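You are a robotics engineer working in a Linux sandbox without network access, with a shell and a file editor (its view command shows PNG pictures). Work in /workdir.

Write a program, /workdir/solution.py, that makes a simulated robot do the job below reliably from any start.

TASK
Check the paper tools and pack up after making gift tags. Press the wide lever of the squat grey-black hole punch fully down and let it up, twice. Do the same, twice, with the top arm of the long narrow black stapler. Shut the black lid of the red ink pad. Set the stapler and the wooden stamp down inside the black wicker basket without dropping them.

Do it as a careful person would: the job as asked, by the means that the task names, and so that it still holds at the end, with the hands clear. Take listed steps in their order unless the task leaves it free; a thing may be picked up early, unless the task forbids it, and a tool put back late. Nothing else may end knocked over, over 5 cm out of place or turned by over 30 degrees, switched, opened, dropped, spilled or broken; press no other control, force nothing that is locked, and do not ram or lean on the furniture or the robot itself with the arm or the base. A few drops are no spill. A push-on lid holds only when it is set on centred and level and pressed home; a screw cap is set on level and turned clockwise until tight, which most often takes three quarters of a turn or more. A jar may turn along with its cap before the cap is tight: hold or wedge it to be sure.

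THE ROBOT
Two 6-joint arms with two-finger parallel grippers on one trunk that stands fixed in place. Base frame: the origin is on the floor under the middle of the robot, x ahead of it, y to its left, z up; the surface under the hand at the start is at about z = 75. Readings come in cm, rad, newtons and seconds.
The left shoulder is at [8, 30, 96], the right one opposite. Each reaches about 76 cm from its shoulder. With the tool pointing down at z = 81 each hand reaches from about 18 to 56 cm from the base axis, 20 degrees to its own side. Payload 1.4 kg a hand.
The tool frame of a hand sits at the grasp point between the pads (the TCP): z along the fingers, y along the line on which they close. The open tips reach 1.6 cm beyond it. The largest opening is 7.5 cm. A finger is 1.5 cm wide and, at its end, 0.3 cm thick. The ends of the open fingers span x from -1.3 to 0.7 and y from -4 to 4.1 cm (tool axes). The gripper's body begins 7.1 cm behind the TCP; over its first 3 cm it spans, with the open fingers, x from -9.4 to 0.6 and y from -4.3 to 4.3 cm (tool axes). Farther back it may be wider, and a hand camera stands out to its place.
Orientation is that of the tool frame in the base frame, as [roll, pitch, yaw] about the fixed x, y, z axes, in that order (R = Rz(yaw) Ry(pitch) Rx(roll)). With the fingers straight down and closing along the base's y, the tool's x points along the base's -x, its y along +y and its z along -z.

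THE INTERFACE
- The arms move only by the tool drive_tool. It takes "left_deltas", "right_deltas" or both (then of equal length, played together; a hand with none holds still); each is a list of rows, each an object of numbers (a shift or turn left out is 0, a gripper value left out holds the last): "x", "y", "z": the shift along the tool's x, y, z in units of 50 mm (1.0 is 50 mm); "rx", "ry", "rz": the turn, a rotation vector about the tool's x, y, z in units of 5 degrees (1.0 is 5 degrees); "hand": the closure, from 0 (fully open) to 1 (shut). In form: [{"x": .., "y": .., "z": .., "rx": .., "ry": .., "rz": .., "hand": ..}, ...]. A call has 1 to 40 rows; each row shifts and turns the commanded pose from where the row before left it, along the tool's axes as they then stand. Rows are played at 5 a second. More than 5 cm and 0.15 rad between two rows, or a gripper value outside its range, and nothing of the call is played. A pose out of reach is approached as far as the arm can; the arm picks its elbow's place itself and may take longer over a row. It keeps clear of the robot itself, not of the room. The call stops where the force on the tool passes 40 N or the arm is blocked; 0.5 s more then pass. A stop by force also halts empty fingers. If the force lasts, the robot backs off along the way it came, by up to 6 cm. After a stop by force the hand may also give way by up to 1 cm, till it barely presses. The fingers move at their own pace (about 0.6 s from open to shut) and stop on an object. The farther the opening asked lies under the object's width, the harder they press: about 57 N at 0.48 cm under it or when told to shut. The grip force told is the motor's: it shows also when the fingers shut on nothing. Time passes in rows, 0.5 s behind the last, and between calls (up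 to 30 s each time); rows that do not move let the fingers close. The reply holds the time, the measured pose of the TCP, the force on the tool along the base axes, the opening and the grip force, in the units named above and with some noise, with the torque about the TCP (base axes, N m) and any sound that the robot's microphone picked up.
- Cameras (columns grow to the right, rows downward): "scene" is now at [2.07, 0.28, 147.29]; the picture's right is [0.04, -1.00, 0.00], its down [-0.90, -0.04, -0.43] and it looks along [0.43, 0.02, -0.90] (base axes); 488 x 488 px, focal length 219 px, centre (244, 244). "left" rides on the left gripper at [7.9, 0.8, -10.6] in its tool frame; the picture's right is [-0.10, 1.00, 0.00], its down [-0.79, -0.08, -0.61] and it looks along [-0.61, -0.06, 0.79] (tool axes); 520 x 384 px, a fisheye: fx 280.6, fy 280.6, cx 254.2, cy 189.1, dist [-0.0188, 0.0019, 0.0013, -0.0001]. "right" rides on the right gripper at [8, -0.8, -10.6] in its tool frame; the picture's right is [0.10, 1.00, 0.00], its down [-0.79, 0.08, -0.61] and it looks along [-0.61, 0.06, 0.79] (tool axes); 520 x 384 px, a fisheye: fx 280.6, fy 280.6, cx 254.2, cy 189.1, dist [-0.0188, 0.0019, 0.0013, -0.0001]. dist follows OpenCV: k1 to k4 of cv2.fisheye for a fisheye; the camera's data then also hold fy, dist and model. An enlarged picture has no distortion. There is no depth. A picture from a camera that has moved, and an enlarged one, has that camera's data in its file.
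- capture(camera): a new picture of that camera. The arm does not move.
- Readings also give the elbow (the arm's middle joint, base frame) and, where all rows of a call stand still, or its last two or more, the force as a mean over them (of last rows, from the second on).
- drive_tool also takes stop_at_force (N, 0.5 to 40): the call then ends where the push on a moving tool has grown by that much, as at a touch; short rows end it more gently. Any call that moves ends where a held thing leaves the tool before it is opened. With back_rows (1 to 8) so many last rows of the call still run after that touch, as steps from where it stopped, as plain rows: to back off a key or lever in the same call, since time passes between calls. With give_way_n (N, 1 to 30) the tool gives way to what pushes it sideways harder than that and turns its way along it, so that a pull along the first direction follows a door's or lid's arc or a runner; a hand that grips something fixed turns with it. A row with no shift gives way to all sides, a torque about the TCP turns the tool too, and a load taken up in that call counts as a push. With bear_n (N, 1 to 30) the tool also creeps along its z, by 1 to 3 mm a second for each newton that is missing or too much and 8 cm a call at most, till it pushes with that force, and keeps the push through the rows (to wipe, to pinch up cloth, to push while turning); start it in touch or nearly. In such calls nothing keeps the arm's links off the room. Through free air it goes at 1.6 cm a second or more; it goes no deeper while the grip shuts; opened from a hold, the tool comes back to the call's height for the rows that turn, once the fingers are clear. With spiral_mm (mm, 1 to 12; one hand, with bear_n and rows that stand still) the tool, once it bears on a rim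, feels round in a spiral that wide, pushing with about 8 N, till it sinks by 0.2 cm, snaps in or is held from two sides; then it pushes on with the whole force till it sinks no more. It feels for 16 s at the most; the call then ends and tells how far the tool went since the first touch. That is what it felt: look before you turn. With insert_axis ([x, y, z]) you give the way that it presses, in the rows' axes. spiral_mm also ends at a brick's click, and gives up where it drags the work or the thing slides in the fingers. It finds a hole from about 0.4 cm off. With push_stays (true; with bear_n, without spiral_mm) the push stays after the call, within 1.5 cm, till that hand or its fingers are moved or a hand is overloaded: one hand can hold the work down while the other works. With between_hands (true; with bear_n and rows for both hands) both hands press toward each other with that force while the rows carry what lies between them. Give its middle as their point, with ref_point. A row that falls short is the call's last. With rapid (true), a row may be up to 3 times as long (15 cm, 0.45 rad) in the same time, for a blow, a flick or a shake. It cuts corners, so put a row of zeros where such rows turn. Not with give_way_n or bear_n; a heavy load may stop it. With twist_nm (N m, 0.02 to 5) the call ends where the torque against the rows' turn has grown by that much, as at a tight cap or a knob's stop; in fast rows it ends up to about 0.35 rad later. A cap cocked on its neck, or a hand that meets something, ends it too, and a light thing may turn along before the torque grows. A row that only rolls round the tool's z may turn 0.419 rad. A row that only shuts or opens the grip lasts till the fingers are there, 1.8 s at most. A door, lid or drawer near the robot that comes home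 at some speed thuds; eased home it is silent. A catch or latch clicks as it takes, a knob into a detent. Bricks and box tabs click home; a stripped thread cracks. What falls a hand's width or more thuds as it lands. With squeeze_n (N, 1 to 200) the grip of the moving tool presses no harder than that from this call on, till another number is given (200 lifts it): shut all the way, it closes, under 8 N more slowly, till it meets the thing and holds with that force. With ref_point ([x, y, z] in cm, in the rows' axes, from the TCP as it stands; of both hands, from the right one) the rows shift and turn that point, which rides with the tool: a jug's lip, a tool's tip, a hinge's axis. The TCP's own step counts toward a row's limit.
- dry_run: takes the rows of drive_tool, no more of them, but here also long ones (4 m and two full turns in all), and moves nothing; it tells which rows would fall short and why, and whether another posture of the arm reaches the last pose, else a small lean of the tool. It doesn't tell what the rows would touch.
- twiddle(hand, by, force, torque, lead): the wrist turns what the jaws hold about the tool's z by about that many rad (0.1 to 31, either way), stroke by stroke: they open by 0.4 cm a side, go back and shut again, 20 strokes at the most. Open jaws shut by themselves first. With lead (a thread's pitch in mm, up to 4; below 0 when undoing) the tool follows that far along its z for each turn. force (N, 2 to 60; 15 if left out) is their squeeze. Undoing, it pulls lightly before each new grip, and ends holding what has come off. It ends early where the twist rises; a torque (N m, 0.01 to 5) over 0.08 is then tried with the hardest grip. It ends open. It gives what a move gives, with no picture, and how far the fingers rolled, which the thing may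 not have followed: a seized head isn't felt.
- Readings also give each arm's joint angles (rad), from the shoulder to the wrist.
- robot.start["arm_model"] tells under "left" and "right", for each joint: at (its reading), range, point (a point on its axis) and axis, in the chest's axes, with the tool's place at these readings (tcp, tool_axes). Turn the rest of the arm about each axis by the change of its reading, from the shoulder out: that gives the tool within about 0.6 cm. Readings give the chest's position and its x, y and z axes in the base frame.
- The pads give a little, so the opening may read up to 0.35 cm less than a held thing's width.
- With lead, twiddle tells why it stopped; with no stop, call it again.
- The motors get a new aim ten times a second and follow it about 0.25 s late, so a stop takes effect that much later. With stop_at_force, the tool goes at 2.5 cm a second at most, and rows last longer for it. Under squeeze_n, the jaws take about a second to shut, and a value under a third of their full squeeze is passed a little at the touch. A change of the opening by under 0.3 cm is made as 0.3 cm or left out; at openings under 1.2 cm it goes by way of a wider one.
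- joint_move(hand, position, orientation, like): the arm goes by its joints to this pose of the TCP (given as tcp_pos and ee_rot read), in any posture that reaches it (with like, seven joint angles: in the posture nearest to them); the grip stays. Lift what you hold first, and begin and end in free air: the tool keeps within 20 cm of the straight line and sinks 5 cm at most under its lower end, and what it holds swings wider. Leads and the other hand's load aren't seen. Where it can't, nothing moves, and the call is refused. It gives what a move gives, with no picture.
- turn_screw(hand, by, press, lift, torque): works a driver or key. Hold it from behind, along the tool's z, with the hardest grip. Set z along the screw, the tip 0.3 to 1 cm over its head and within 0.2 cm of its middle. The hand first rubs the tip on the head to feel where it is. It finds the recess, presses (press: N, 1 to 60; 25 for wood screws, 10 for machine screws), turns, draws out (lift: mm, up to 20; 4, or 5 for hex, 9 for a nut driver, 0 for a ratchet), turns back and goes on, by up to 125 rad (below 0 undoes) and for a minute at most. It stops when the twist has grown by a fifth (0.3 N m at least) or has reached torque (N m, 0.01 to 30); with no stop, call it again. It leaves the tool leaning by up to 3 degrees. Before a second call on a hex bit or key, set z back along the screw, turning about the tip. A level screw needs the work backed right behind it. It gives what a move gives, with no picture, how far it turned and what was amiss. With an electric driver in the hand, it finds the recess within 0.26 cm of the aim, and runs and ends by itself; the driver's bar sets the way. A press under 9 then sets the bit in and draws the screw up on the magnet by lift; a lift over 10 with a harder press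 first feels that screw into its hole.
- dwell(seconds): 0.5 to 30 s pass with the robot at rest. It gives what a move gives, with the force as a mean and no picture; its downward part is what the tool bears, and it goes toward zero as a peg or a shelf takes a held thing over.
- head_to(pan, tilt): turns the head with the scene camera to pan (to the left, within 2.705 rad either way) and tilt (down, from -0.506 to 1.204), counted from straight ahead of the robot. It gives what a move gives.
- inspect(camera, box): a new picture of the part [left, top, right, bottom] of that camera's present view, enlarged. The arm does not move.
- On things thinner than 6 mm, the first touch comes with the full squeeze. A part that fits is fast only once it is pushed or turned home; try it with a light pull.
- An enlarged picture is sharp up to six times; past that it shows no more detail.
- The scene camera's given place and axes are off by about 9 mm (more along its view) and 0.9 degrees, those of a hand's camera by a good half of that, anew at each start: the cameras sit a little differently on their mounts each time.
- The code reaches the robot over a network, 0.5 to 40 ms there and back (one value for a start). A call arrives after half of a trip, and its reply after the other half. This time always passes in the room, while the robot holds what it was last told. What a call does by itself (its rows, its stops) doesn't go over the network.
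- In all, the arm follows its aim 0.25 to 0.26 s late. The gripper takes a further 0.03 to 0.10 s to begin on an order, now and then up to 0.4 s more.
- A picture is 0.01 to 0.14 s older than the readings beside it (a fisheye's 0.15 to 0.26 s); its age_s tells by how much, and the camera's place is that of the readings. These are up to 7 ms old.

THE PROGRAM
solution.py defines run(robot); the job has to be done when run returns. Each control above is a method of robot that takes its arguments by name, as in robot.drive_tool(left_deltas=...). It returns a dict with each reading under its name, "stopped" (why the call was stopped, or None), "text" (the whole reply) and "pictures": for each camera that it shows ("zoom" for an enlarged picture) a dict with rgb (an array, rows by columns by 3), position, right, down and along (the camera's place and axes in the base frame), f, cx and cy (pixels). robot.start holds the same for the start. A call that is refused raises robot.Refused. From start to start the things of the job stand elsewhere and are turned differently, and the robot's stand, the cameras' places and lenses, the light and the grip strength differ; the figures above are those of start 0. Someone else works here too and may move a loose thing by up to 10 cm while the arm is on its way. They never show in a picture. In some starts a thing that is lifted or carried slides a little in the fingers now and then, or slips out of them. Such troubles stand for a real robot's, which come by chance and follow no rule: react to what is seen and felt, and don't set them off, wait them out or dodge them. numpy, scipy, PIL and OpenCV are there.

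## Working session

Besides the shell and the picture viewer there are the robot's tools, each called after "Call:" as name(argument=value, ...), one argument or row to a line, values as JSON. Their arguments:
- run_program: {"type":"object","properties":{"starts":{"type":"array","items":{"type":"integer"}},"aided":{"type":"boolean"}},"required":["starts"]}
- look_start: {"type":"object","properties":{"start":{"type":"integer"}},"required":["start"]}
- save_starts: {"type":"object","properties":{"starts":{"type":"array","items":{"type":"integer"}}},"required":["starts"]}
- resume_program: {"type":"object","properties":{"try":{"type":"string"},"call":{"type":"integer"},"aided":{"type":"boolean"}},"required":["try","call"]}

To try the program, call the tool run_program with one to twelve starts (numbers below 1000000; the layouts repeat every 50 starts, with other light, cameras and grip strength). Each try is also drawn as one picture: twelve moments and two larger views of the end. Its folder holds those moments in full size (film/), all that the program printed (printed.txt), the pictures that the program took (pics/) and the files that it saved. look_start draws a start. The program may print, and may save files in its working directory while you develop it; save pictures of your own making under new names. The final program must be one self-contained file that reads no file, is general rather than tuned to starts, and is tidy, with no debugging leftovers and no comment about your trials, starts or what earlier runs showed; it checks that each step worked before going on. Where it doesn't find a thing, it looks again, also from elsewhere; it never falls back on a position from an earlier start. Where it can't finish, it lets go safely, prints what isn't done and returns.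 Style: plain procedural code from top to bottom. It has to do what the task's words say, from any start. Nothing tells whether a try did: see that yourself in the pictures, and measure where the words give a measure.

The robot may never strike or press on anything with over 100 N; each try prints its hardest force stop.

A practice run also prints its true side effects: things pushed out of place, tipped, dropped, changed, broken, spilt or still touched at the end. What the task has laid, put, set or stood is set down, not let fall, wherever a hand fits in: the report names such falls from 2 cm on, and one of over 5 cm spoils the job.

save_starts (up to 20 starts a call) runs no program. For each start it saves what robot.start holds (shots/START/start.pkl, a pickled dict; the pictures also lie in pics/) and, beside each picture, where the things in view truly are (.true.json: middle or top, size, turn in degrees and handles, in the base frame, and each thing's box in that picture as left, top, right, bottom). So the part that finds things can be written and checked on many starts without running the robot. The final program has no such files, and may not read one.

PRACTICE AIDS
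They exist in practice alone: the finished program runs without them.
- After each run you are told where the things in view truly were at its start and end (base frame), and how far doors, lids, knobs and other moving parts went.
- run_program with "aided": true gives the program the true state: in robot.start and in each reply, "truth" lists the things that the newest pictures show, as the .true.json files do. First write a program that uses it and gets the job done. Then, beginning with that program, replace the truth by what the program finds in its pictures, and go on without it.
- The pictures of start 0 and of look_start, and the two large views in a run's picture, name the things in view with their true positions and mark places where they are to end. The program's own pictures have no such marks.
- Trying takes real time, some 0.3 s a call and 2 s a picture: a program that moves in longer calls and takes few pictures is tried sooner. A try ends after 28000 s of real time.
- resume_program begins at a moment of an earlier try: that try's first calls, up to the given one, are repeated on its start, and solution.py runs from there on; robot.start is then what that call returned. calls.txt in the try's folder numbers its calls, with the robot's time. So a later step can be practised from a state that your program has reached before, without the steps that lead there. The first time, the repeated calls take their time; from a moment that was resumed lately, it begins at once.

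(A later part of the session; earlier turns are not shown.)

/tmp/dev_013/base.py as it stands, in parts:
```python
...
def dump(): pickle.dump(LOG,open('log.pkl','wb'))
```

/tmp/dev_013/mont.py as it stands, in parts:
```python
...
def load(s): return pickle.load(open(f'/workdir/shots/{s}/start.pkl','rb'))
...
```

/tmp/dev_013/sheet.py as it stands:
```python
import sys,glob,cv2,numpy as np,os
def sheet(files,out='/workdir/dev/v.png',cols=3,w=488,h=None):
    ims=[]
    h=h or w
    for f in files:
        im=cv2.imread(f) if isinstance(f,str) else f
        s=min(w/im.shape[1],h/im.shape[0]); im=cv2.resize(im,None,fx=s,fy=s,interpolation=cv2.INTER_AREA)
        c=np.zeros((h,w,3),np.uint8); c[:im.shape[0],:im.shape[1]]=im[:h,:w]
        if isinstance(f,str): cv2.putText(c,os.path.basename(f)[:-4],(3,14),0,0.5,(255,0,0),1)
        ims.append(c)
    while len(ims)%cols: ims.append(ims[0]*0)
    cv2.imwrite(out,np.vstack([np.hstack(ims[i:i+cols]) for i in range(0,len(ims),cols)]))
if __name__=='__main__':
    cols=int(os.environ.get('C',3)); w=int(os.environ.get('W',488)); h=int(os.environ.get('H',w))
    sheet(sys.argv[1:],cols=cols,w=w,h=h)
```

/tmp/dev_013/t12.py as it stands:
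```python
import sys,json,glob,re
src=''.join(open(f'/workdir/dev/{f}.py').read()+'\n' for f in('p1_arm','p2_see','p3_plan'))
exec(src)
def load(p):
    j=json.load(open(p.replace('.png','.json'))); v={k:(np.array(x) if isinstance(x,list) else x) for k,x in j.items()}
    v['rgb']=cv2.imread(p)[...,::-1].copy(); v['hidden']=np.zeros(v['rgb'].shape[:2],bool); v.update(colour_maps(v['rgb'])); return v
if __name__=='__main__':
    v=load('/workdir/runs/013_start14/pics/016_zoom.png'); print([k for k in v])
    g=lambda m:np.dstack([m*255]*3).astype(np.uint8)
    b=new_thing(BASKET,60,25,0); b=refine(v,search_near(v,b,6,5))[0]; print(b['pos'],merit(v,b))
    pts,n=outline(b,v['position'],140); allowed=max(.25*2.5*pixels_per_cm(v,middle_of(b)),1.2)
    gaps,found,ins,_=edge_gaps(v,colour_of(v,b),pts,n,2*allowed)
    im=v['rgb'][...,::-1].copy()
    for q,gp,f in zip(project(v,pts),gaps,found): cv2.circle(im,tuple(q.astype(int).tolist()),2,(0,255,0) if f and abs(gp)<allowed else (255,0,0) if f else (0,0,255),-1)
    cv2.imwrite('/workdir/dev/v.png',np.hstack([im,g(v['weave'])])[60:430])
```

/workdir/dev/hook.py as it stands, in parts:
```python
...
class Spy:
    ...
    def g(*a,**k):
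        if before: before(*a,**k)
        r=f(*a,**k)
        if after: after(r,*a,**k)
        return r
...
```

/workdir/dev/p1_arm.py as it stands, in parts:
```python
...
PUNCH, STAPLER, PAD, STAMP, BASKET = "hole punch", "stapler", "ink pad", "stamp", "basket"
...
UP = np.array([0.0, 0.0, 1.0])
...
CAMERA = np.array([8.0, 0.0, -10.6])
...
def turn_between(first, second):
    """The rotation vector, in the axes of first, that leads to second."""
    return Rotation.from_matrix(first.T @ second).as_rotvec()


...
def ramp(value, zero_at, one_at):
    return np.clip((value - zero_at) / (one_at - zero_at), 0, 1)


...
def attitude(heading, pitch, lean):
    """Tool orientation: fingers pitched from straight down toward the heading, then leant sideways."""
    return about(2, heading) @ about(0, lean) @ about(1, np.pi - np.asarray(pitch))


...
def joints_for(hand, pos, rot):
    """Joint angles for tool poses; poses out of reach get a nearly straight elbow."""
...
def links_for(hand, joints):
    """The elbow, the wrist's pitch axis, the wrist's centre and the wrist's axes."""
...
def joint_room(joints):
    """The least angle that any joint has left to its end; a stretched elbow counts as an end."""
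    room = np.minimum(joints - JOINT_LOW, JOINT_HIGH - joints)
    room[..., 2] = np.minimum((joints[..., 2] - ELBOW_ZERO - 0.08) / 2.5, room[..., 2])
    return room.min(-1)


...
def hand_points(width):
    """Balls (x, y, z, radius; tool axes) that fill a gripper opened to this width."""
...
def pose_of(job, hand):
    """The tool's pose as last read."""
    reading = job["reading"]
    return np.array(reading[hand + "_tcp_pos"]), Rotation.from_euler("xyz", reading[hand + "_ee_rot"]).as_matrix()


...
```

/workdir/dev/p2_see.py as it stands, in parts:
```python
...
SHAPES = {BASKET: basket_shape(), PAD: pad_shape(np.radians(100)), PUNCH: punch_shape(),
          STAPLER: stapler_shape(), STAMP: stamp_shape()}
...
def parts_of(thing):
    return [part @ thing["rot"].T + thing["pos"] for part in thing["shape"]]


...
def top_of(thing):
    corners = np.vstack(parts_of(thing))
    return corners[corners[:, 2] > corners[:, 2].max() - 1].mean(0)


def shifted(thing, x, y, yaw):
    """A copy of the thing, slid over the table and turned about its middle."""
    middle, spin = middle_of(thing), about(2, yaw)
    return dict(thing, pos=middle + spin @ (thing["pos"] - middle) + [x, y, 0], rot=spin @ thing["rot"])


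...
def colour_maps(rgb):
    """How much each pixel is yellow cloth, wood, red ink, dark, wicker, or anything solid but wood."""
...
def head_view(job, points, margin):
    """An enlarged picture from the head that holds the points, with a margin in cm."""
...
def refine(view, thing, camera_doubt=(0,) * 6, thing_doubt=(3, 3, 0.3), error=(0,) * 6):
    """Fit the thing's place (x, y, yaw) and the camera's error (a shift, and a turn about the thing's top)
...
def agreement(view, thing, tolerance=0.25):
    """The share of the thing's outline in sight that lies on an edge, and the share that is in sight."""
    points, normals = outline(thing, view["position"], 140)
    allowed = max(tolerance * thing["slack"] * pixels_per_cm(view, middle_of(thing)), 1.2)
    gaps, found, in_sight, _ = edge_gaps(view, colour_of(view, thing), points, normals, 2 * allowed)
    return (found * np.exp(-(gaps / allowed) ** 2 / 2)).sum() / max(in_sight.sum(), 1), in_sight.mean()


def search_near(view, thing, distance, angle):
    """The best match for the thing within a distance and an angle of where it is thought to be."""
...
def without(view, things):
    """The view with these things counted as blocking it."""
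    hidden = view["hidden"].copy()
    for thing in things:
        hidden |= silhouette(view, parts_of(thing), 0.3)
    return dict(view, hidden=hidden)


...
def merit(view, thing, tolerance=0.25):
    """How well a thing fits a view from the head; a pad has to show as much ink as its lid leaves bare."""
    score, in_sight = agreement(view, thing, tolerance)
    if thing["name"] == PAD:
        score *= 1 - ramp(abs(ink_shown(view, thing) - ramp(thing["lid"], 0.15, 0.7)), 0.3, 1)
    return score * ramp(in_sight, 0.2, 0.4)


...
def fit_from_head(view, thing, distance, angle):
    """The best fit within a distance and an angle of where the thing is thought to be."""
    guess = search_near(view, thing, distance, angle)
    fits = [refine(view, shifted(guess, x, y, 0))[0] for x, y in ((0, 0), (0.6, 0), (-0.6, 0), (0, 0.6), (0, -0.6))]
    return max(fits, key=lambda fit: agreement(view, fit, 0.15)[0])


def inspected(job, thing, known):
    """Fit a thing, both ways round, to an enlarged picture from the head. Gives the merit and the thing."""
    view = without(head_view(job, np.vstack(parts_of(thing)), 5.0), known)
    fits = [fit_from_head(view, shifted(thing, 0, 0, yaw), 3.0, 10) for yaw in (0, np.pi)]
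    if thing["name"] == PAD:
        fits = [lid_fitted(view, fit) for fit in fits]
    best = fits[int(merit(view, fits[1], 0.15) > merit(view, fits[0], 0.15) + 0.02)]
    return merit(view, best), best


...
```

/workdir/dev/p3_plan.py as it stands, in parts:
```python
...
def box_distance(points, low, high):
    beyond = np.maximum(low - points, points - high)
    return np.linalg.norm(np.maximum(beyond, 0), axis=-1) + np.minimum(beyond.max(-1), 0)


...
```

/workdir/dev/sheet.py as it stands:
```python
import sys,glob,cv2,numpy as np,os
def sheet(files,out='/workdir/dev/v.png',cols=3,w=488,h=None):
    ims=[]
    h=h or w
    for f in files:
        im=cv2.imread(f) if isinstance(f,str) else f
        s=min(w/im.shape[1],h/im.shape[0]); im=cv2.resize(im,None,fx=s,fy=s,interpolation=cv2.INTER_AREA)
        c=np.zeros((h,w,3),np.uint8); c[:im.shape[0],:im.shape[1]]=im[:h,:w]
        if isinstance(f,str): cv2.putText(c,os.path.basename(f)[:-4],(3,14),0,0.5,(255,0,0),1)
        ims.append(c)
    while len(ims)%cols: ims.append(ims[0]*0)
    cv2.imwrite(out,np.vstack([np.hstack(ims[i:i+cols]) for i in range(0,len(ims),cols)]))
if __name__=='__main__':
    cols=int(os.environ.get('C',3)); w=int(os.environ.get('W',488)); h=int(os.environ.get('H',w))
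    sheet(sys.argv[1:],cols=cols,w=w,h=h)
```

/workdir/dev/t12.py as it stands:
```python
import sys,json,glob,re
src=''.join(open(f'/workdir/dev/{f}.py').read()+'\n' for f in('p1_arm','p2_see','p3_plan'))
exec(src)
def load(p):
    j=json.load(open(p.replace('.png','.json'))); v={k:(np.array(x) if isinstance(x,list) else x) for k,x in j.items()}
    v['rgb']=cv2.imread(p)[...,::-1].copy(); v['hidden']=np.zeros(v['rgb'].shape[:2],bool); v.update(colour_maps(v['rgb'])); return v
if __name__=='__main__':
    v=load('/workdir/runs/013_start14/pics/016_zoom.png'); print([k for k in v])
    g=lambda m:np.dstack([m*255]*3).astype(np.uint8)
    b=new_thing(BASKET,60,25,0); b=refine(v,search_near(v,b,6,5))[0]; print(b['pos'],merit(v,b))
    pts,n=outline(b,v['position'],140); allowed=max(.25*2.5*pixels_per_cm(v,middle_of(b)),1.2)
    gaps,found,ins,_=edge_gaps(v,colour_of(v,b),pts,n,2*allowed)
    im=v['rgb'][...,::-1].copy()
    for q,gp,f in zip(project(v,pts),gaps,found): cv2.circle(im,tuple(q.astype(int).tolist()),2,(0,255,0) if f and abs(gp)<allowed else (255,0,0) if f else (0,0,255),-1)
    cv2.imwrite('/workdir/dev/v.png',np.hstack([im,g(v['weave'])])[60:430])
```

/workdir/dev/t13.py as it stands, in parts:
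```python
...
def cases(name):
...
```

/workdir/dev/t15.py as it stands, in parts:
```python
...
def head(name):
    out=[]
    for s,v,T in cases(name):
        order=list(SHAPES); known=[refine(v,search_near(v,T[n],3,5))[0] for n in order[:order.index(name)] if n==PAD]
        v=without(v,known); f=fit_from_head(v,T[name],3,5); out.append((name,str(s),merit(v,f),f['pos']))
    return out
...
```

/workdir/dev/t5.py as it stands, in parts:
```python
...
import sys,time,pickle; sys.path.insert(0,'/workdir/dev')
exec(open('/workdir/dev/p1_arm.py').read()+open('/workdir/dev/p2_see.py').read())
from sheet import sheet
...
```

```bash
cd /workdir; cat > /tmp/a.py <<'EOF'
exec(open('/workdir/dev/t14.py').read().split("if __name__=='__main__':\n    only")[0])
Z={};E={}
for s,v,T in cases(BASKET):
    f=fit_from_head(v,T[BASKET],3,5); g,v2,e=refine(v,f,(0,0,1.5,0,0,0)); Z[s]=e[2]
    E[s]=[((f['pos']-T[BASKET]['pos'])[:2],(g['pos']-T[BASKET]['pos'])[:2])]
    print(f"{s}:{merit(v,f):.2f}>{merit(v2,g):.2f} z{e[2]:.1f}",end=' | ')
for n in(PAD,PUNCH,STAPLER,STAMP):
    for s,v,T in cases(n):
        f=fit_from_head(v,T[n],3,5); g=fit_from_head(dict(v,position=v['position']+Z[s]*UP),T[n],3,5)
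        E[s].append(((f['pos']-T[n]['pos'])[:2],(g['pos']-T[n]['pos'])[:2]))
for k in(0,1):
    a=[np.array([e[k] for e in E[s]]) for s in E]
    d=np.array([x[0]-x[2] for x in a]); 
    print('\nabs',np.vstack(a).std(0).round(2),'spread',np.vstack([x-x.mean(0) for x in a]).std(0).round(2),'basket-punch',d.mean(0).round(2),d.std(0).round(2),np.abs(d).max(0).round(2))
EOF
python3 /tmp/a.py
```

```text
8:0.78>0.94 z-1.3 | 1:0.81>0.95 z1.4 | 17:0.95>0.98 z0.6 | 20:0.84>0.95 z-1.1 | 26:0.93>0.93 z-0.0 | 3:0.85>0.86 z-0.5 | 4:0.63>0.81 z-1.4 | 21:0.86>0.91 z0.7 | 12:0.86>0.91 z-0.7 | 14:0.96>0.97 z0.4 | 2:0.79>0.85 z1.2 | 22:0.68>0.83 z1.3 | 6:0.87>0.88 z-0.4 | 16:0.91>0.95 z-0.6 | 18:0.79>0.97 z-1.6 | 23:0.68>0.89 z-1.7 | 24:0.88>0.92 z0.8 | 25:0.89>0.89 z-0.1 | 7:0.86>0.92 z0.9 | 10:0.87>0.90 z0.8 | 11:0.81>0.96 z1.3 | 13:0.90>0.90 z0.1 | 15:0.79>0.94 z-1.4 | 19:0.97>0.97 z-0.2 | 5:0.87>0.92 z0.7 | 9:0.85>0.96 z-1.1 | 
abs [1.04 1.  ] spread [0.21 0.19] basket-punch [-0.02 -0.  ] [0.43 0.48] [0.87 1.02]

abs [0.78 1.  ] spread [0.2  0.12] basket-punch [-0.02 -0.05] [0.45 0.25] [1.12 0.62]
```

```bash
cd /workdir; python3 - <<'EOF'
p='dev/p2_see.py'; s=open(p).read()
s=s.replace('''def inspected(job, thing, known):
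    """Fit a thing, both ways round, to an enlarged picture from the head. Gives the merit and the thing."""
    view = without(head_view(job, np.vstack(parts_of(thing)), 5.0), known)
''','''def level_head(job, view, basket):
    """The basket's size in the picture tells how high the head's camera really is. Gives the view put right."""
    fit, levelled, error = refine(view, fit_from_head(view, basket, 3.0, 10), (0, 0, 1.5, 0, 0, 0))
    if merit(levelled, fit) < 0.7:
        return view
    job["head_error"] = error[:3]
    return levelled


def inspected(job, thing, known):
    """Fit a thing, both ways round, to an enlarged picture from the head. Gives the merit and the thing."""
    view = without(head_view(job, np.vstack(parts_of(thing)), 5.0), known)
    if thing["name"] == BASKET and not job["head_error"].any():
        view = level_head(job, view, thing)
''')
open(p,'w').write(s)
EOF
export OMP_NUM_THREADS=1 OPENBLAS_NUM_THREADS=1; python3 dev/t13.py punch >/dev/null; cp dev/v.png /tmp/p.png;  python3 dev/t13.py stapler > /dev/null; python3 -c "
import cv2,numpy as np
a=cv2.imread('/tmp/p.png');b=cv2.imread('/workdir/dev/v.png')
cv2.imwrite('/workdir/dev/v.png',cv2.resize(np.hstack([a[:,:1050],b[:,:700]]),None,fx=.8,fy=.8))"
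```

```text
(no output)
```

View /workdir/dev/v.png

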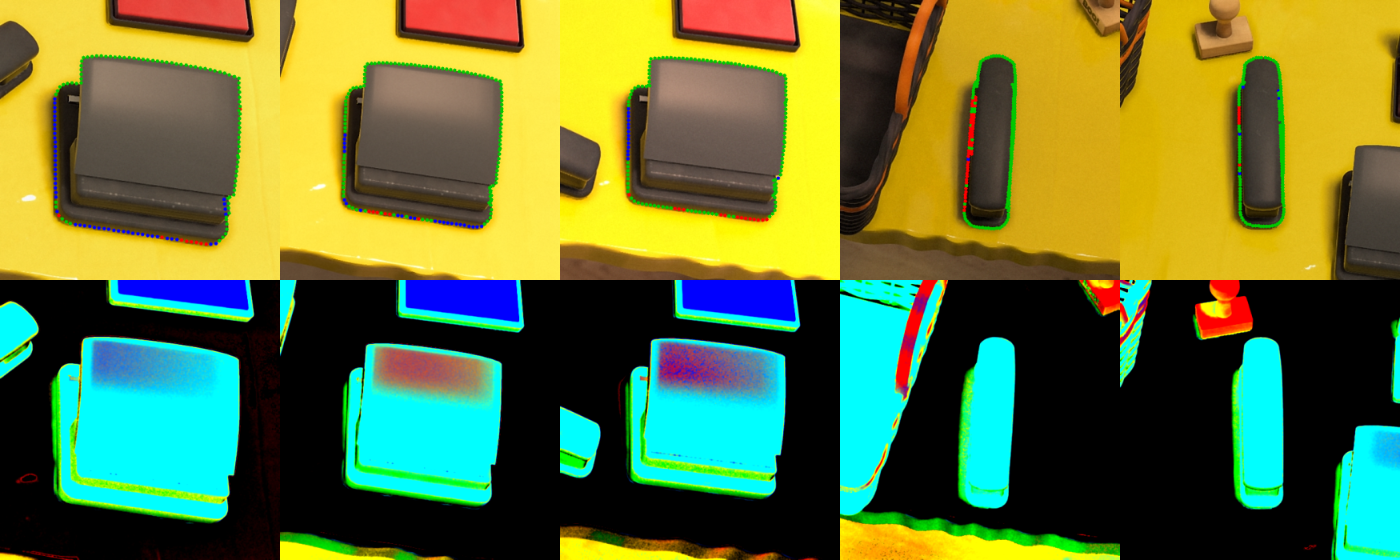

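```bash
cd /workdir; grep -n -B4 -A6 REACH runs/017_start5/log.txt | cut -c1-260; grep -l "robot's body" runs/*/log.txt; head -5 runs/017_start5/calls.txt | cut -c1-300
```

```text
39-176 lid 100 True -0.0 None
40-183 locate 102 asket[-0.2,-0]0 k pad[-0.1,0.6]1 punch[0.2,0.6]0 apler[0.1,0.5]-0 stamp[0.2,0.5]-9
41-183   insp k pad[0.1,0.6]-180 0.92 
42-183 locate 104 asket[-0.2,-0.2]0 k pad[0.2,0.6]-180 punch[0.2,0.6]-0 apler[0.1,0.5]-0 stamp[0.1,0.5]-8
43:199   REACH 107 left hand out of reach,approached as far as the arm can: row 7 (row 7: the arm would meet the robots body; short by 0.4 cm and 0.0 rad)
44-201 plan 107 stapler None
45-212 locate 110 asket[-0.2,-0.1]0 k pad[0.2,0.6]-180 punch[0.2,0.6]-0 apler[0.1,0.5]-0 stamp[0.2,0.4]-8
46-230 sight 115 left apler[0.3,0.9]1 z -0.1 0.92 mount 0.46
47-230 plan 115 stapler (left,(9.8),50,True)
48-242 check 122 True apler[0.3,0.9]1 0.68 0.96 [-0.4,-0.5]
49-249 pick 126 stapler True w 3.56 [40.7,2.1,78.5] 3
1 2.8 s drive_tool
2 6.3 s drive_tool
3 7.2 s drive_tool
4 7.9 s drive_tool
5 7.9 s capture
```

```bash
cd /workdir; ls runs/017_start5 runs/017_start5/film | tr '\n' ' '; python3 - <<'EOF'
import pickle
s=pickle.load(open('/workdir/shots/5/start.pkl','rb')); print([k for k in s]); 
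import json
for f in ('scene',):
    for t in json.load(open(f'/workdir/shots/5/pics/000_{f}.true.json'))['things']:
        if 'centre' in t and 'tag' not in t['name']: print(t['name'],t['centre'],t.get('yaw'))
EOF
```

```text
runs/017_start5: c036.pkl c047.pkl c065.pkl c076.pkl c095.pkl c122.pkl c152.pkl calls.txt film film.png log.txt pics printed.txt s030.pkl s060.pkl s090.pkl s115.pkl s145.pkl solution.py v026_head.jpg v030_hand.jpg v036_chk.jpg v047_chk.jpg v055_head.jpg v060_hand.jpg v065_chk.jpg v076_chk.jpg v085_head.jpg v090_hand.jpg v095_chk.jpg v102_head.jpg v104_head.jpg v110_head.jpg v115_hand.jpg v122_chk.jpg v128_head.jpg v140_head.jpg v145_hand.jpg v152_chk.jpg v158_head.jpg  runs/017_start5/film: 00_0s.png 01_17s.png 02_34s.png 03_61s.png 04_79s.png 05_103s.png 06_134s.png 07_164s.png 08_199s.png 09_256s.png 10_303s.png 11_345s.png ['stopped', 'text', 't', 'left_tcp_pos', 'left_ee_rot', 'left_ft_force', 'left_ft_torque', 'left_gripper_width', 'left_gripper_force', 'left_joint angles', 'left_elbow', 'right_tcp_pos', 'right_ee_rot', 'right_ft_force', 'right_ft_torque', 'right_gripper_width', 'right_gripper_force', 'right_joint angles', 'right_elbow', 'chest position', 'chest axes', 'head pan, tilt', 'pictures', 'arm_model']
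hole punch lever [43.0, -20.0, 80.8] None
stapler arm [41.5, 0.9, 79.1] None
ink pad lid [61.9, -24.0, 79.4] None
stapler [41.6, 0.9, 76.6] -177.0
boo basket [45.1, 25.3, 84.6] -99.0
boo stamp [58.7, -8.8, 78.6] -147.0
hole punch [42.0, -20.0, 76.9] 90.0
ink pad [57.0, -24.0, 75.7] -90.0
pouch of peanut butter cups [70.5, -42.5, 84.7] -112.0
tumbler lid [68.5, -61.5, 92.0] -80.0
halloween tumbler [68.5, -61.5, 83.6] -80.0
```

```bash
cd /workdir
cat dev/p1_arm.py > solution.py; cat >> solution.py <<'EOF'

import pickle
def run(robot):
    job={"reading":robot.start}; out=[]
    p0,r0=pose_of(job,"left")
    def row(pos,rot,npos,nrot):
        return dict(zip(("x","y","z","rx","ry","rz"),(np.r_[(npos-pos)@rot,np.degrees(turn_between(rot,nrot))]/5).tolist()))
    for pitch in (0,25,50):
      for head in (-60,-30,0,30):
        for z in (82,92,102):
          for y in (-10,0,10,22):
            rot=attitude(np.radians(head),np.radians(pitch),0.)
            ps=[np.array([x,y,z],float) for x in np.arange(42,5,-1.)]
            ps=[p for p in ps if joint_room(joints_for("left",p[None],rot[None]))[0]>0.02]
            if len(ps)<3: continue
            rows=[row(p0,r0,ps[0],rot)]+[row(a,rot,b,rot) for a,b in zip(ps,ps[1:])]
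            try: t=robot.dry_run(left_deltas=rows)["text"]
            except robot.Refused as e: t="REF "+str(e)
            out.append((ps,rot,t))
    pickle.dump(out,open("probe.pkl","wb"))
EOF
```

```text
(no output)
```

Call:
run_program(
  starts=[5],
  aided=true,
)

```text
start 5: the program ran to its end; ended at 1 s after 134 calls; force stops 0; side effects: none; picture: runs/019_start5/film.png
truly, at the start (base frame, cm): hole punch lever middle [43.0, -20.0, 80.8], turned to -0.0 degrees (shut 0.0, open 16.0); stapler arm middle [41.5, 0.9, 79.1], turned to -0.0 degrees (shut 0.0, open 9.0); ink pad lid middle [61.9, -24.0, 79.4], turned to 100.0 degrees (shut 0.0, open 180.0); stapler middle [41.6, 0.9, 76.6], turned -177.0 degrees; boo basket middle [45.1, 25.3, 84.6], turned -99.0 degrees; boo stamp middle [58.7, -8.8, 78.6], turned -147.0 degrees; hole punch middle [42.0, -20.0, 76.9], turned 90.0 degrees; ink pad middle [57.0, -24.0, 75.7], turned -90.0 degrees; wooden gift tag middle [45.0, 60.0, 75.2], turned -90.0 degrees; pouch of peanut butter cups middle [70.5, -42.5, 84.7], turned -112.0 degrees; wooden gift tag middle [65.0, 60.0, 75.2], turned -90.0 degrees; tumbler lid middle [68.5, -61.5, 92.0], turned -80.0 degrees; halloween tumbler middle [68.5, -61.5, 83.6], turned -80.0 degrees
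truly, at the end (base frame, cm): hole punch lever middle [43.0, -20.0, 80.8], turned to -0.0 degrees (shut 0.0, open 16.0); stapler arm middle [41.5, 0.9, 79.1], turned to -0.0 degrees (shut 0.0, open 9.0); ink pad lid middle [61.9, -24.0, 79.4], turned to 100.0 degrees (shut 0.0, open 180.0); stapler middle [41.6, 0.9, 76.6], turned -177.0 degrees; boo basket middle [45.1, 25.3, 84.6], turned -99.0 degrees; boo stamp middle [58.7, -8.8, 78.6], turned -147.0 degrees; hole punch middle [42.0, -20.0, 76.9], turned 90.0 degrees; ink pad middle [57.0, -24.0, 75.7], turned -90.0 degrees; wooden gift tag middle [45.0, 60.0, 75.2], turned -90.0 degrees; pouch of peanut butter cups middle [70.5, -42.5, 84.7], turned -112.0 degrees; wooden gift tag middle [65.0, 60.0, 75.2], turned -90.0 degrees; tumbler lid middle [68.5, -61.5, 92.0], turned -80.0 degrees; halloween tumbler middle [68.5, -61.5, 83.6], turned -80.0 degrees
truly, parts that move: hole punch lever turns from 0 (shut) to 16 (open) degrees: -0 at the start, -0 to -0 on the way, -0 at the end; stapler arm turns from 0 (shut) to 9 (open) degrees: -0 at the start, -0 to -0 on the way, -0 at the end; ink pad lid turns from 0 (shut) to 180 (open) degrees: 100 at the start, 100 to 100 on the way, 100 at the end
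```

```bash
cd /workdir; cat > /tmp/a.py <<'EOF'
exec(open('/workdir/dev/p1_arm.py').read())
import pickle,re
out=pickle.load(open('/workdir/runs/019_start5/probe.pkl','rb'))
print(out[100][2][:700])
R=[]
for ps,rot,t in out:
    m=re.search(r"rows? (\d+)[^\n;]*robot's body",t)
    if m:
        k=int(m.group(1))-1; p=ps[k]; J=joints_for('left',p[None],rot[None]); e,pi,w,ax=links_for('left',J)
        R.append((k,p,e[0],pi[0],w[0],p+rot@CAMERA))
print(len(R),len(out))
for r in R[::2]: print(r[0],*[np.round(a).astype(int).tolist() for a in r[1:]])
EOF
python3 /tmp/a.py | cut -c1-700
```

```text
left hand would fall short: row 13, 14, 15, 16, 17, 18, 19, 20, 21, 22, 23, 24, 25, 26, 27, 28, 29, 30, 31, 32, 33, 34, 35, 36, 37 (row 13: the arm would meet the robot's body; short by 0.4 cm and 0.0 rad; no clear posture reaches the last pose from here)
78 134
11 [21, -10, 82] [14, 9, 112] [23, -14, 106] [23, -14, 99] [17, -3, 93]
21 [21, 10, 82] [11, 22, 121] [23, 6, 106] [23, 6, 99] [17, 17, 93]
28 [14, 22, 92] [0, 37, 120] [16, 18, 116] [16, 18, 109] [10, 29, 103]
23 [19, 0, 82] [13, 17, 119] [23, -2, 106] [23, -2, 99] [12, 4, 93]
22 [20, 22, 82] [7, 29, 122] [24, 20, 106] [24, 20, 99] [13, 26, 93]
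19 [16, -10, 82] [13, 12, 116] [20, -10, 106] [20, -10, 99] [8, -10, 93]
26 [16, 10, 82] [9, 26, 122] [20, 10, 106] [20, 10, 99] [8, 10, 93]
31 [8, 0, 92] [7, 24, 122] [12, 0, 116] [12, 0, 109] [0, 0, 103]
8 [8, 0, 102] [7, 24, 122] [12, 0, 126] [12, 0, 119] [0, 0, 113]
23 [19, 0, 82] [12, 20, 120] [23, 2, 106] [23, 2, 99] [12, -4, 93]
23 [19, 22, 82] [4, 31, 122] [23, 24, 106] [23, 24, 99] [12, 18, 93]
20 [22, -10, 82] [12, 16, 119] [19, -4, 106] [20, -7, 99] [16, 0, 88]
20 [22, 10, 82] [6, 30, 122] [19, 15, 106] [20, 13, 99] [16, 20, 88]
25 [17, 22, 92] [-9, 38, 114] [13, 26, 116] [15, 25, 109] [11, 32, 98]
22 [20, 0, 82] [9, 22, 122] [16, 4, 106] [17, 2, 99] [10, 6, 88]
20 [22, 22, 82] [-2, 34, 120] [17, 25, 106] [19, 24, 99] [12, 28, 88]
19 [23, 22, 92] [-5, 35, 118] [18, 25, 116] [20, 24, 109] [13, 28, 98]
24 [18, -10, 82] [10, 13, 117] [15, -9, 106] [15, -10, 99] [6, -10, 88]
24 [18, 10, 82] [6, 29, 122] [14, 11, 106] [15, 10, 99] [6, 10, 88]
30 [12, 0, 92] [7, 25, 122] [9, 0, 116] [9, 0, 109] [0, 0, 98]
30 [12, 0, 102] [6, 25, 122] [9, 0, 126] [9, 0, 119] [0, 0, 108]
22 [20, 0, 82] [10, 18, 120] [18, -2, 106] [17, -2, 99] [10, -6, 88]
22 [20, 22, 82] [1, 34, 121] [16, 21, 106] [17, 20, 99] [10, 16, 88]
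18 [24, -10, 82] [11, 19, 120] [17, 4, 101] [19, -1, 96] [17, 1, 83]
18 [24, 10, 82] [5, 31, 122] [15, 22, 101] [19, 19, 96] [17, 21, 83]
36 [6, -10, 92] [5, 26, 122] [2, 4, 111] [1, -1, 106] [-1, 1, 93]
26 [16, 10, 92] [-1, 47, 113] [9, 24, 111] [11, 19, 106] [9, 21, 93]
36 [6, -10, 102] [6, 28, 122] [2, 4, 121] [1, -1, 116] [-1, 1, 103]
12 [30, -10, 82] [12, 16, 119] [19, 0, 101] [21, -5, 96] [19, -3, 83]
13 [29, 10, 82] [7, 29, 122] [17, 19, 101] [20, 15, 96] [18, 17, 83]
32 [10, 0, 92] [6, 31, 122] [2, 8, 113] [1, 5, 106] [-1, 7, 93]
31 [11, -10, 102] [5, 23, 122] [3, -2, 123] [2, -5, 116] [0, -3, 103]
22 [20, 22, 102] [-13, 40, 108] [6, 30, 121] [11, 27, 116] [9, 29, 103]
11 [31, 0, 82] [11, 19, 120] [20, 3, 103] [21, 0, 96] [18, 0, 83]
10 [32, 22, 82] [5, 31, 122] [17, 24, 101] [22, 22, 96] [19, 22, 83]
28 [14, 0, 92] [6, 23, 122] [4, -1, 113] [4, 0, 106] [1, 0, 93]
18 [24, 22, 92] [-7, 43, 113] [11, 25, 112] [14, 22, 106] [11, 22, 93]
12 [30, -10, 82] [14, 7, 109] [22, -17, 103] [21, -15, 96] [19, -17, 83]
12 [30, 10, 82] [12, 21, 121] [21, 5, 103] [21, 5, 96] [19, 3, 83]
```

```bash
cd /workdir; cat > /tmp/a.py <<'EOF'
exec(open('/workdir/dev/t12.py').read().split("if __name__")[0])
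import pickle,re
out=pickle.load(open('/workdir/runs/019_start5/probe.pkl','rb'))
P=[];B=hand_points(7.5)
for ps,rot,t in out:
    m=re.search(r"\(row (\d+)[^\n;]*robot's body",t); k=int(m.group(1))-1 if m else None
    for i,p in enumerate(ps[:k+1] if m else ps):
        if p[0]>15: P.append((B[:,:3]@rot.T+p,i==k))
C=np.array([p[0] for p in P]); hit=np.array([p[1] for p in P]); print(hit.sum(),len(hit))
best=[]
for xm in np.arange(14,21,.5):
  for zm in np.arange(79,92,1):
    d=(box_distance(C,np.array([-50,-60,0]),np.array([xm,60,zm]))-B[:,3]).min(1)
    for r,zs in [(r,zs) for r in(6,7,8,9,10,11,12) for zs in (96,100,104)]:
        d2=(np.maximum(np.hypot(C[...,0]-6,C[...,1]-30)-r,C[...,2]-zs)-B[:,3]).min(1)
        pred=np.minimum(d,d2)<0
        best.append((5*(hit&~pred).sum()+(~hit&pred).sum(),(hit&~pred).sum(),xm,zm,r,zs))
for b in sorted(best)[:6]: print([float(x) for x in b])
_,_,xm,zm,r,zs=sorted(best)[0]
d=np.minimum((box_distance(C,np.array([-50,-60,0]),np.array([xm,60,zm]))-B[:,3]).min(1),(np.maximum(np.hypot(C[...,0]-6,C[...,1]-30)-r,C[...,2]-zs)-B[:,3]).min(1))
print(np.sort(d[hit]).round(1))
EOF
python3 /tmp/a.py | cut -c1-700
```

```text
56 2899
[50.0, 4.0, 16.0, 86.0, 7.0, 96.0]
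[50.0, 4.0, 16.0, 87.0, 7.0, 96.0]
[54.0, 5.0, 16.0, 86.0, 6.0, 100.0]
[54.0, 5.0, 16.0, 87.0, 6.0, 100.0]
[55.0, 2.0, 16.0, 86.0, 7.0, 100.0]
[55.0, 2.0, 16.0, 87.0, 7.0, 100.0]
[-3.6 -2.8 -1.5 -1.5 -1.5 -1.5 -1.5 -1.5 -1.4 -1.3 -1.2 -1.1 -0.8 -0.7
 -0.7 -0.7 -0.6 -0.5 -0.5 -0.5 -0.5 -0.5 -0.4 -0.4 -0.4 -0.4 -0.4 -0.4
 -0.4 -0.4 -0.4 -0.4 -0.4 -0.4 -0.4 -0.4 -0.3 -0.2 -0.2 -0.2 -0.2 -0.2
 -0.2 -0.2 -0.2 -0.2 -0.2 -0.2 -0.2 -0.1 -0.1 -0.1  1.   1.   4.4  5. ]
```

```bash
cd /workdir; grep -E "stamp" runs/017_start10/log.txt | grep -vE "locate|insp" | cut -c1-200; grep -h -E "pick .* stamp|check .*stamp" runs/01[67]_*/log.txt | cut -c1-90 | awk '{$1="";printf "%s |", $0}'; ls runs/017_start10/*.jpg | tail -8 | tr '\n' ' '
```

```text
262 sight 132 left stamp[-0.9,-0.4]-0 z 1.5 0.86 mount 0.51
269 sight 136 left stamp[-0.4,-1.1]-0 z 1.4 0.86 mount 0.51
276 sight 140 left stamp[-0.6,-0.4]0 z 1.4 0.93 mount 0.51
276 plan 140 stamp (left,(4.2),35,True)
285 check 145 True stamp[-0.6,-0.4]0 0.93 1.0 [0.4,-0.2]
291   MOVED boo stamp [58.9,-5.6,78.6] 93.0 -> [59.1,-5,79.1] 111.0 tilt 16 call 150
294 pick 151 stamp True w 2.61 [59.4,-5.2,84.3] 17
313 down 159 True True F [1,-0,-1] w 2.61 stamp[-1.1,-0.5]-18 [75.5,84.1] 19 -0.0
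314   MOVED boo stamp [52.5,37.9,79.6] 160.0 -> [52.2,37.6,79.2] 141.0 tilt 0 call 161
 pick 138 stamp True w 2.59 [61.4,10.6,82.2] 0 | pick 152 stamp True w 2.64 [69.3,5.7,80] 2 | pick 129 stamp True w 2.64 [63.5,-0.2,80.1] 5 | pick 160 stamp True w 2.64 [46.8,-1.4,80.9] 2 | pick 150 stamp True w 2.76 [61.2,-8.5,82.2] 2 | pick 178 stamp True w 2.73 [41.3,8.1,81] 2 | pick 141 stamp True w 2.7 [61.8,6.8,80.5] 2 | pick 136 stamp True w 2.7 [64.3,14.8,80.8] 2 | pick 229 stamp True w 2.73 [62.6,-3.7,80] 2 | pick 134 stamp True w 2.7 [63.6,-7.5,79.8] 3 | check 145 True stamp[-0.6,-0.4]0 0.93 1.0 [0.4,-0.2] | pick 151 stamp True w 2.61 [59.4,-5.2,84.3] 17 | check 163 True stamp[-0.2,-0.4]1 0.87 1.0 [-0.3,0.4] | pick 166 stamp True w 2.76 [61,0.5,80.2] 3 | check 137 True stamp[0.3,0.2]-4 0.87 1.0 [-0,-0.2] | pick 141 stamp True w 2.74 [58.5,-13.3,81] 3 | check 168 True stamp[-0.2,-0.7]-1 0.98 1.0 [-0.1,0] | pick 172 stamp True w 2.69 [38.8,-4.8,81.1] 2 | check 142 True stamp[0,0.4]3 0.9 1.0 [-0.2,-0.2] | pick 146 stamp True w 2.68 [56.1,-1.5,80.7] 3 | check 171 True stamp[-0.1,-0.6]1 0.98 1.0 [0.3,0.2] | pick 175 stamp True w 2.68 [33.7,0.9,81.1] 2 | check 150 True stamp[-0.4,1.1]1 0.94 1.0 [0.1,-0] | pick 154 stamp True w 2.71 [58,-1,80.4] 2 | check 199 True stamp[-0.6,0.4]-4 0.84 1.0 [0.7,-0.3] | pick 205 stamp True w 2.67 [62.8,-3.8,80.2] 2 | check 152 True stamp[-0.3,0.6]-1 0.92 1.0 [0.1,-0.4] | pick 156 stamp True w 2.62 [58.1,-8,79.8] 3 | check 158 True stamp[-0.3,-0.1]1 0.9 1.0 [0.1,0] | pick 162 stamp True w 2.64 [54.8,8.2,81.1] 2 |runs/017_start10/v110_chk.jpg runs/017_start10/v116_head.jpg runs/017_start10/v127_head.jpg runs/017_start10/v132_hand.jpg runs/017_start10/v136_hand.jpg runs/017_start10/v140_hand.jpg runs/017_start10/v145_chk.jpg runs/017_start10/v153_head.jpg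 
```

```bash
cd /workdir; ls runs/017_start10/film; grep -B6 -A3 "MOVED boo stamp .58.9" runs/017_start10/log.txt | cut -c1-200; sed -n 140,152p runs/017_start10/calls.txt | tr '\n' ' '; C=4 W=400 H=300 python3 dev/sheet.py runs/017_start10/v132_hand.jpg runs/017_start10/v136_hand.jpg runs/017_start10/v140_hand.jpg runs/017_start10/v145_chk.jpg
```

```text
00_0s.png
01_17s.png
02_36s.png
03_56s.png
04_72s.png
05_96s.png
06_131s.png
07_159s.png
08_197s.png
09_233s.png
10_279s.png
11_319s.png
239 locate 127 asket[-0.3,-1.4]-0 k pad[-0.6,-0.5]180 punch[-0.4,-0.4]0 stamp[-0.8,-0.7]-1
262 sight 132 left stamp[-0.9,-0.4]-0 z 1.5 0.86 mount 0.51
269 sight 136 left stamp[-0.4,-1.1]-0 z 1.4 0.86 mount 0.51
276 sight 140 left stamp[-0.6,-0.4]0 z 1.4 0.93 mount 0.51
276 plan 140 stamp (left,(4.2),35,True)
285 check 145 True stamp[-0.6,-0.4]0 0.93 1.0 [0.4,-0.2]
291   MOVED boo stamp [58.9,-5.6,78.6] 93.0 -> [59.1,-5,79.1] 111.0 tilt 16 call 150
294 pick 151 stamp True w 2.61 [59.4,-5.2,84.3] 17
303 locate 153 asket[-0.3,-1]-1
313    lower True [1,0.2,1.1] [0.7/7.5/1N/2.7,0.7/5.4/2N/0.5,1.5/5.3/6N/0.5,2.3/5.3/10N/0.5,0.8/5.4/-1N/0.5]
140 276.2 s capture 141 279.2 s drive_tool 142 283.4 s drive_tool 143 284.3 s drive_tool 144 285.1 s drive_tool 145 285.1 s capture 146 287.2 s drive_tool 147 288.4 s drive_tool 148 289.5 s drive_tool 149 290.7 s drive_tool 150 292.2 s drive_tool 151 294.1 s drive_tool 152 302.8 s drive_tool 
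```

View /workdir/dev/v.png

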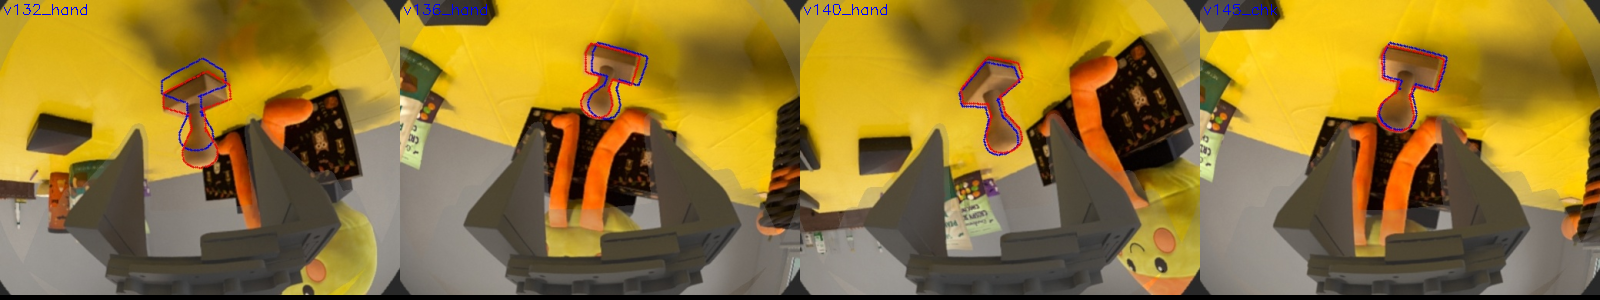

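```bash
cd /workdir; cat > dev/t16.py <<'EOF'
exec(open('/workdir/dev/t12.py').read().split("if __name__")[0])
import pickle
from multiprocessing import Pool
def chk(view,thing):
    fit, seen_from, error = refine(view, search_near(view, thing, 1.0, 0), (0, 0, 0.4, 0.03, 0.03, 0), (1, 1, 0.05))
    return (*agreement(seen_from, fit, 0.3),top_of(fit)-error[:3]-top_of(thing))
def one(f):
    v,(pos,rot),th,_=pickle.load(open(f,'rb')); v.update(colour_maps(v['rgb']))
    sc,ins,sh=chk(v,th); fake=[]
    for d in(3,5,8):
        for a in np.radians(np.arange(0,360,45)):
            o=th['rot']@[d*np.cos(a),d*np.sin(a),0]; fake.append(chk(v,shifted(th,o[0],o[1],0))[:2])
    return th['name'],f[14:-4],sc,ins,sh@rot,np.array(fake),v['hidden'].mean()
with Pool(2) as p: R=p.map(one,sorted(glob.glob('/workdir/runs/0*/c[0-9]*.pkl')))
for n in SHAPES:
    r=[a for a in R if a[0]==n]
    if not r: continue
    print(n,len(r),'min sc',np.sort([a[2] for a in r])[:5].round(2),'ins',np.sort([a[3] for a in r])[[0,len(r)//2]].round(2),'shift',np.mean([a[4] for a in r],0).round(2),np.std([a[4] for a in r],0).round(2))
    F=np.array([a[5] for a in r]).reshape(len(r),3,8,2)
    for thr in(.4,.55): print('  accept@',thr,(((F[...,0]>thr)|(F[...,1]<.12)).mean(0)*100).round().astype(int).tolist())
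    if n==STAMP: print([(a[1][9:],a[4].round(1).tolist()) for a in r])
EOF
export OMP_NUM_THREADS=1 OPENBLAS_NUM_THREADS=1; time python3 dev/t16.py
```

```text
ink pad 8 min sc [0.96 0.98 0.98 0.99 0.99] ins [0.5  0.56] shift [-0.08 -0.29  0.08] [0.22 0.35 0.26]
  accept@ 0.4 [[88, 50, 0, 38, 50, 50, 25, 75], [0, 0, 0, 0, 12, 0, 0, 0], [0, 0, 0, 0, 88, 62, 0, 0]]
  accept@ 0.55 [[88, 50, 0, 38, 50, 50, 0, 75], [0, 0, 0, 0, 12, 0, 0, 0], [0, 0, 0, 0, 88, 62, 0, 0]]
hole punch 16 min sc [0.97 0.97 0.97 0.97 0.97] ins [0.64 0.74] shift [ 0.13 -0.13 -0.18] [0.15 0.25 0.2 ]
  accept@ 0.4 [[100, 88, 0, 0, 88, 100, 25, 6], [12, 0, 0, 0, 12, 0, 0, 0], [0, 0, 0, 0, 0, 0, 0, 0]]
  accept@ 0.55 [[94, 81, 0, 0, 56, 12, 25, 6], [6, 0, 0, 0, 0, 0, 0, 0], [0, 0, 0, 0, 0, 0, 0, 0]]
stapler 24 min sc [0.68 0.73 0.73 0.74 0.75] ins [0.59 0.88] shift [-0.09 -0.09 -0.2 ] [0.14 0.24 0.19]
  accept@ 0.4 [[100, 62, 21, 71, 100, 50, 25, 46], [100, 25, 8, 0, 79, 8, 4, 4], [79, 8, 0, 0, 42, 0, 0, 8]]
  accept@ 0.55 [[75, 38, 12, 62, 88, 38, 21, 42], [54, 0, 0, 0, 42, 0, 0, 0], [29, 8, 0, 0, 21, 0, 0, 8]]
stamp 10 min sc [0.84 0.87 0.87 0.9  0.9 ] ins [1. 1.] shift [-0.06 -0.07 -0.04] [0.31 0.17 0.18]
  accept@ 0.4 [[10, 60, 60, 50, 30, 20, 50, 20], [0, 0, 10, 10, 0, 0, 0, 0], [10, 0, 0, 0, 0, 0, 10, 0]]
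  accept@ 0.55 [[10, 60, 60, 40, 30, 20, 50, 20], [0, 0, 10, 10, 0, 0, 0, 0], [10, 0, 0, 0, 0, 0, 0, 0]]
[('10/c145', [-0.3, -0.3, 0.1]), ('11/c163', [0.3, 0.3, -0.2]), ('13/c137', [0.0, -0.2, -0.0]), ('13/c168', [-0.1, -0.1, -0.2]), ('15/c142', [0.1, -0.2, -0.2]), ('15/c171', [0.4, 0.1, -0.2]), ('19/c150', [-0.1, 0.1, -0.1]), ('25/c199', [-0.8, -0.1, 0.3]), ('5/c152', [-0.1, -0.3, 0.2]), ('9/c158', [-0.1, 0.0, 0.0])]
real	0m24.509s
user	0m43.257s
sys	0m0.525s
```

```bash
cd /workdir; python3 - <<'EOF'
p='dev/t16.py'; s=open(p).read()
a=s.index('def chk'); b=s.index('def one')
s=s[:a]+'''def chk(view,thing):
    fits=[]
    for distance in (1.0, 8.0):
        fit, seen_from, error = refine(view, search_near(view, thing, distance, 0), (0, 0, 0.4, 0.03, 0.03, 0), (1, 1, 0.05))
        score, in_sight = agreement(seen_from, fit, 0.3)
        fits.append((score*ramp(in_sight,.1,.35),in_sight,top_of(fit)-error[:3]-top_of(thing)))
    sc,ins,sh=max(fits,key=lambda f:f[0])
    return sc*(np.linalg.norm(sh)<1.4),1,sh
'''+s[b:]
open(p,'w').write(s)
EOF
export OMP_NUM_THREADS=1 OPENBLAS_NUM_THREADS=1; time python3 dev/t16.py | grep -v c1
```

```text
ink pad 8 min sc [0.96 0.98 0.98 0.99 0.99] ins [1 1] shift [-0.08 -0.29  0.08] [0.22 0.35 0.26]
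  accept@ 0.4 [[0, 0, 0, 0, 0, 0, 0, 0], [0, 0, 0, 0, 0, 0, 0, 0], [0, 0, 0, 0, 0, 0, 0, 0]]
  accept@ 0.55 [[0, 0, 0, 0, 0, 0, 0, 0], [0, 0, 0, 0, 0, 0, 0, 0], [0, 0, 0, 0, 0, 0, 0, 0]]
hole punch 16 min sc [0.97 0.97 0.97 0.97 0.97] ins [1 1] shift [ 0.13 -0.13 -0.18] [0.15 0.25 0.2 ]
  accept@ 0.4 [[0, 0, 0, 0, 0, 0, 0, 0], [0, 0, 0, 0, 0, 0, 0, 0], [0, 0, 0, 0, 0, 0, 0, 0]]
  accept@ 0.55 [[0, 0, 0, 0, 0, 0, 0, 0], [0, 0, 0, 0, 0, 0, 0, 0], [0, 0, 0, 0, 0, 0, 0, 0]]
stapler 24 min sc [0.68 0.73 0.73 0.74 0.75] ins [1 1] shift [-0.09 -0.09 -0.2 ] [0.14 0.24 0.2 ]
  accept@ 0.4 [[0, 0, 0, 0, 0, 0, 0, 0], [0, 0, 0, 0, 0, 0, 0, 0], [0, 0, 0, 0, 0, 0, 0, 0]]
  accept@ 0.55 [[0, 0, 0, 0, 0, 0, 0, 0], [0, 0, 0, 0, 0, 0, 0, 0], [0, 0, 0, 0, 0, 0, 0, 0]]
stamp 10 min sc [0.84 0.87 0.87 0.9  0.9 ] ins [1 1] shift [-0.06 -0.07 -0.04] [0.31 0.17 0.18]
  accept@ 0.4 [[0, 0, 0, 0, 0, 0, 0, 0], [0, 0, 0, 0, 0, 0, 0, 0], [0, 0, 0, 0, 0, 0, 0, 0]]
  accept@ 0.55 [[0, 0, 0, 0, 0, 0, 0, 0], [0, 0, 0, 0, 0, 0, 0, 0], [0, 0, 0, 0, 0, 0, 0, 0]]
real	0m59.351s
user	1m46.422s
sys	0m0.429s
```

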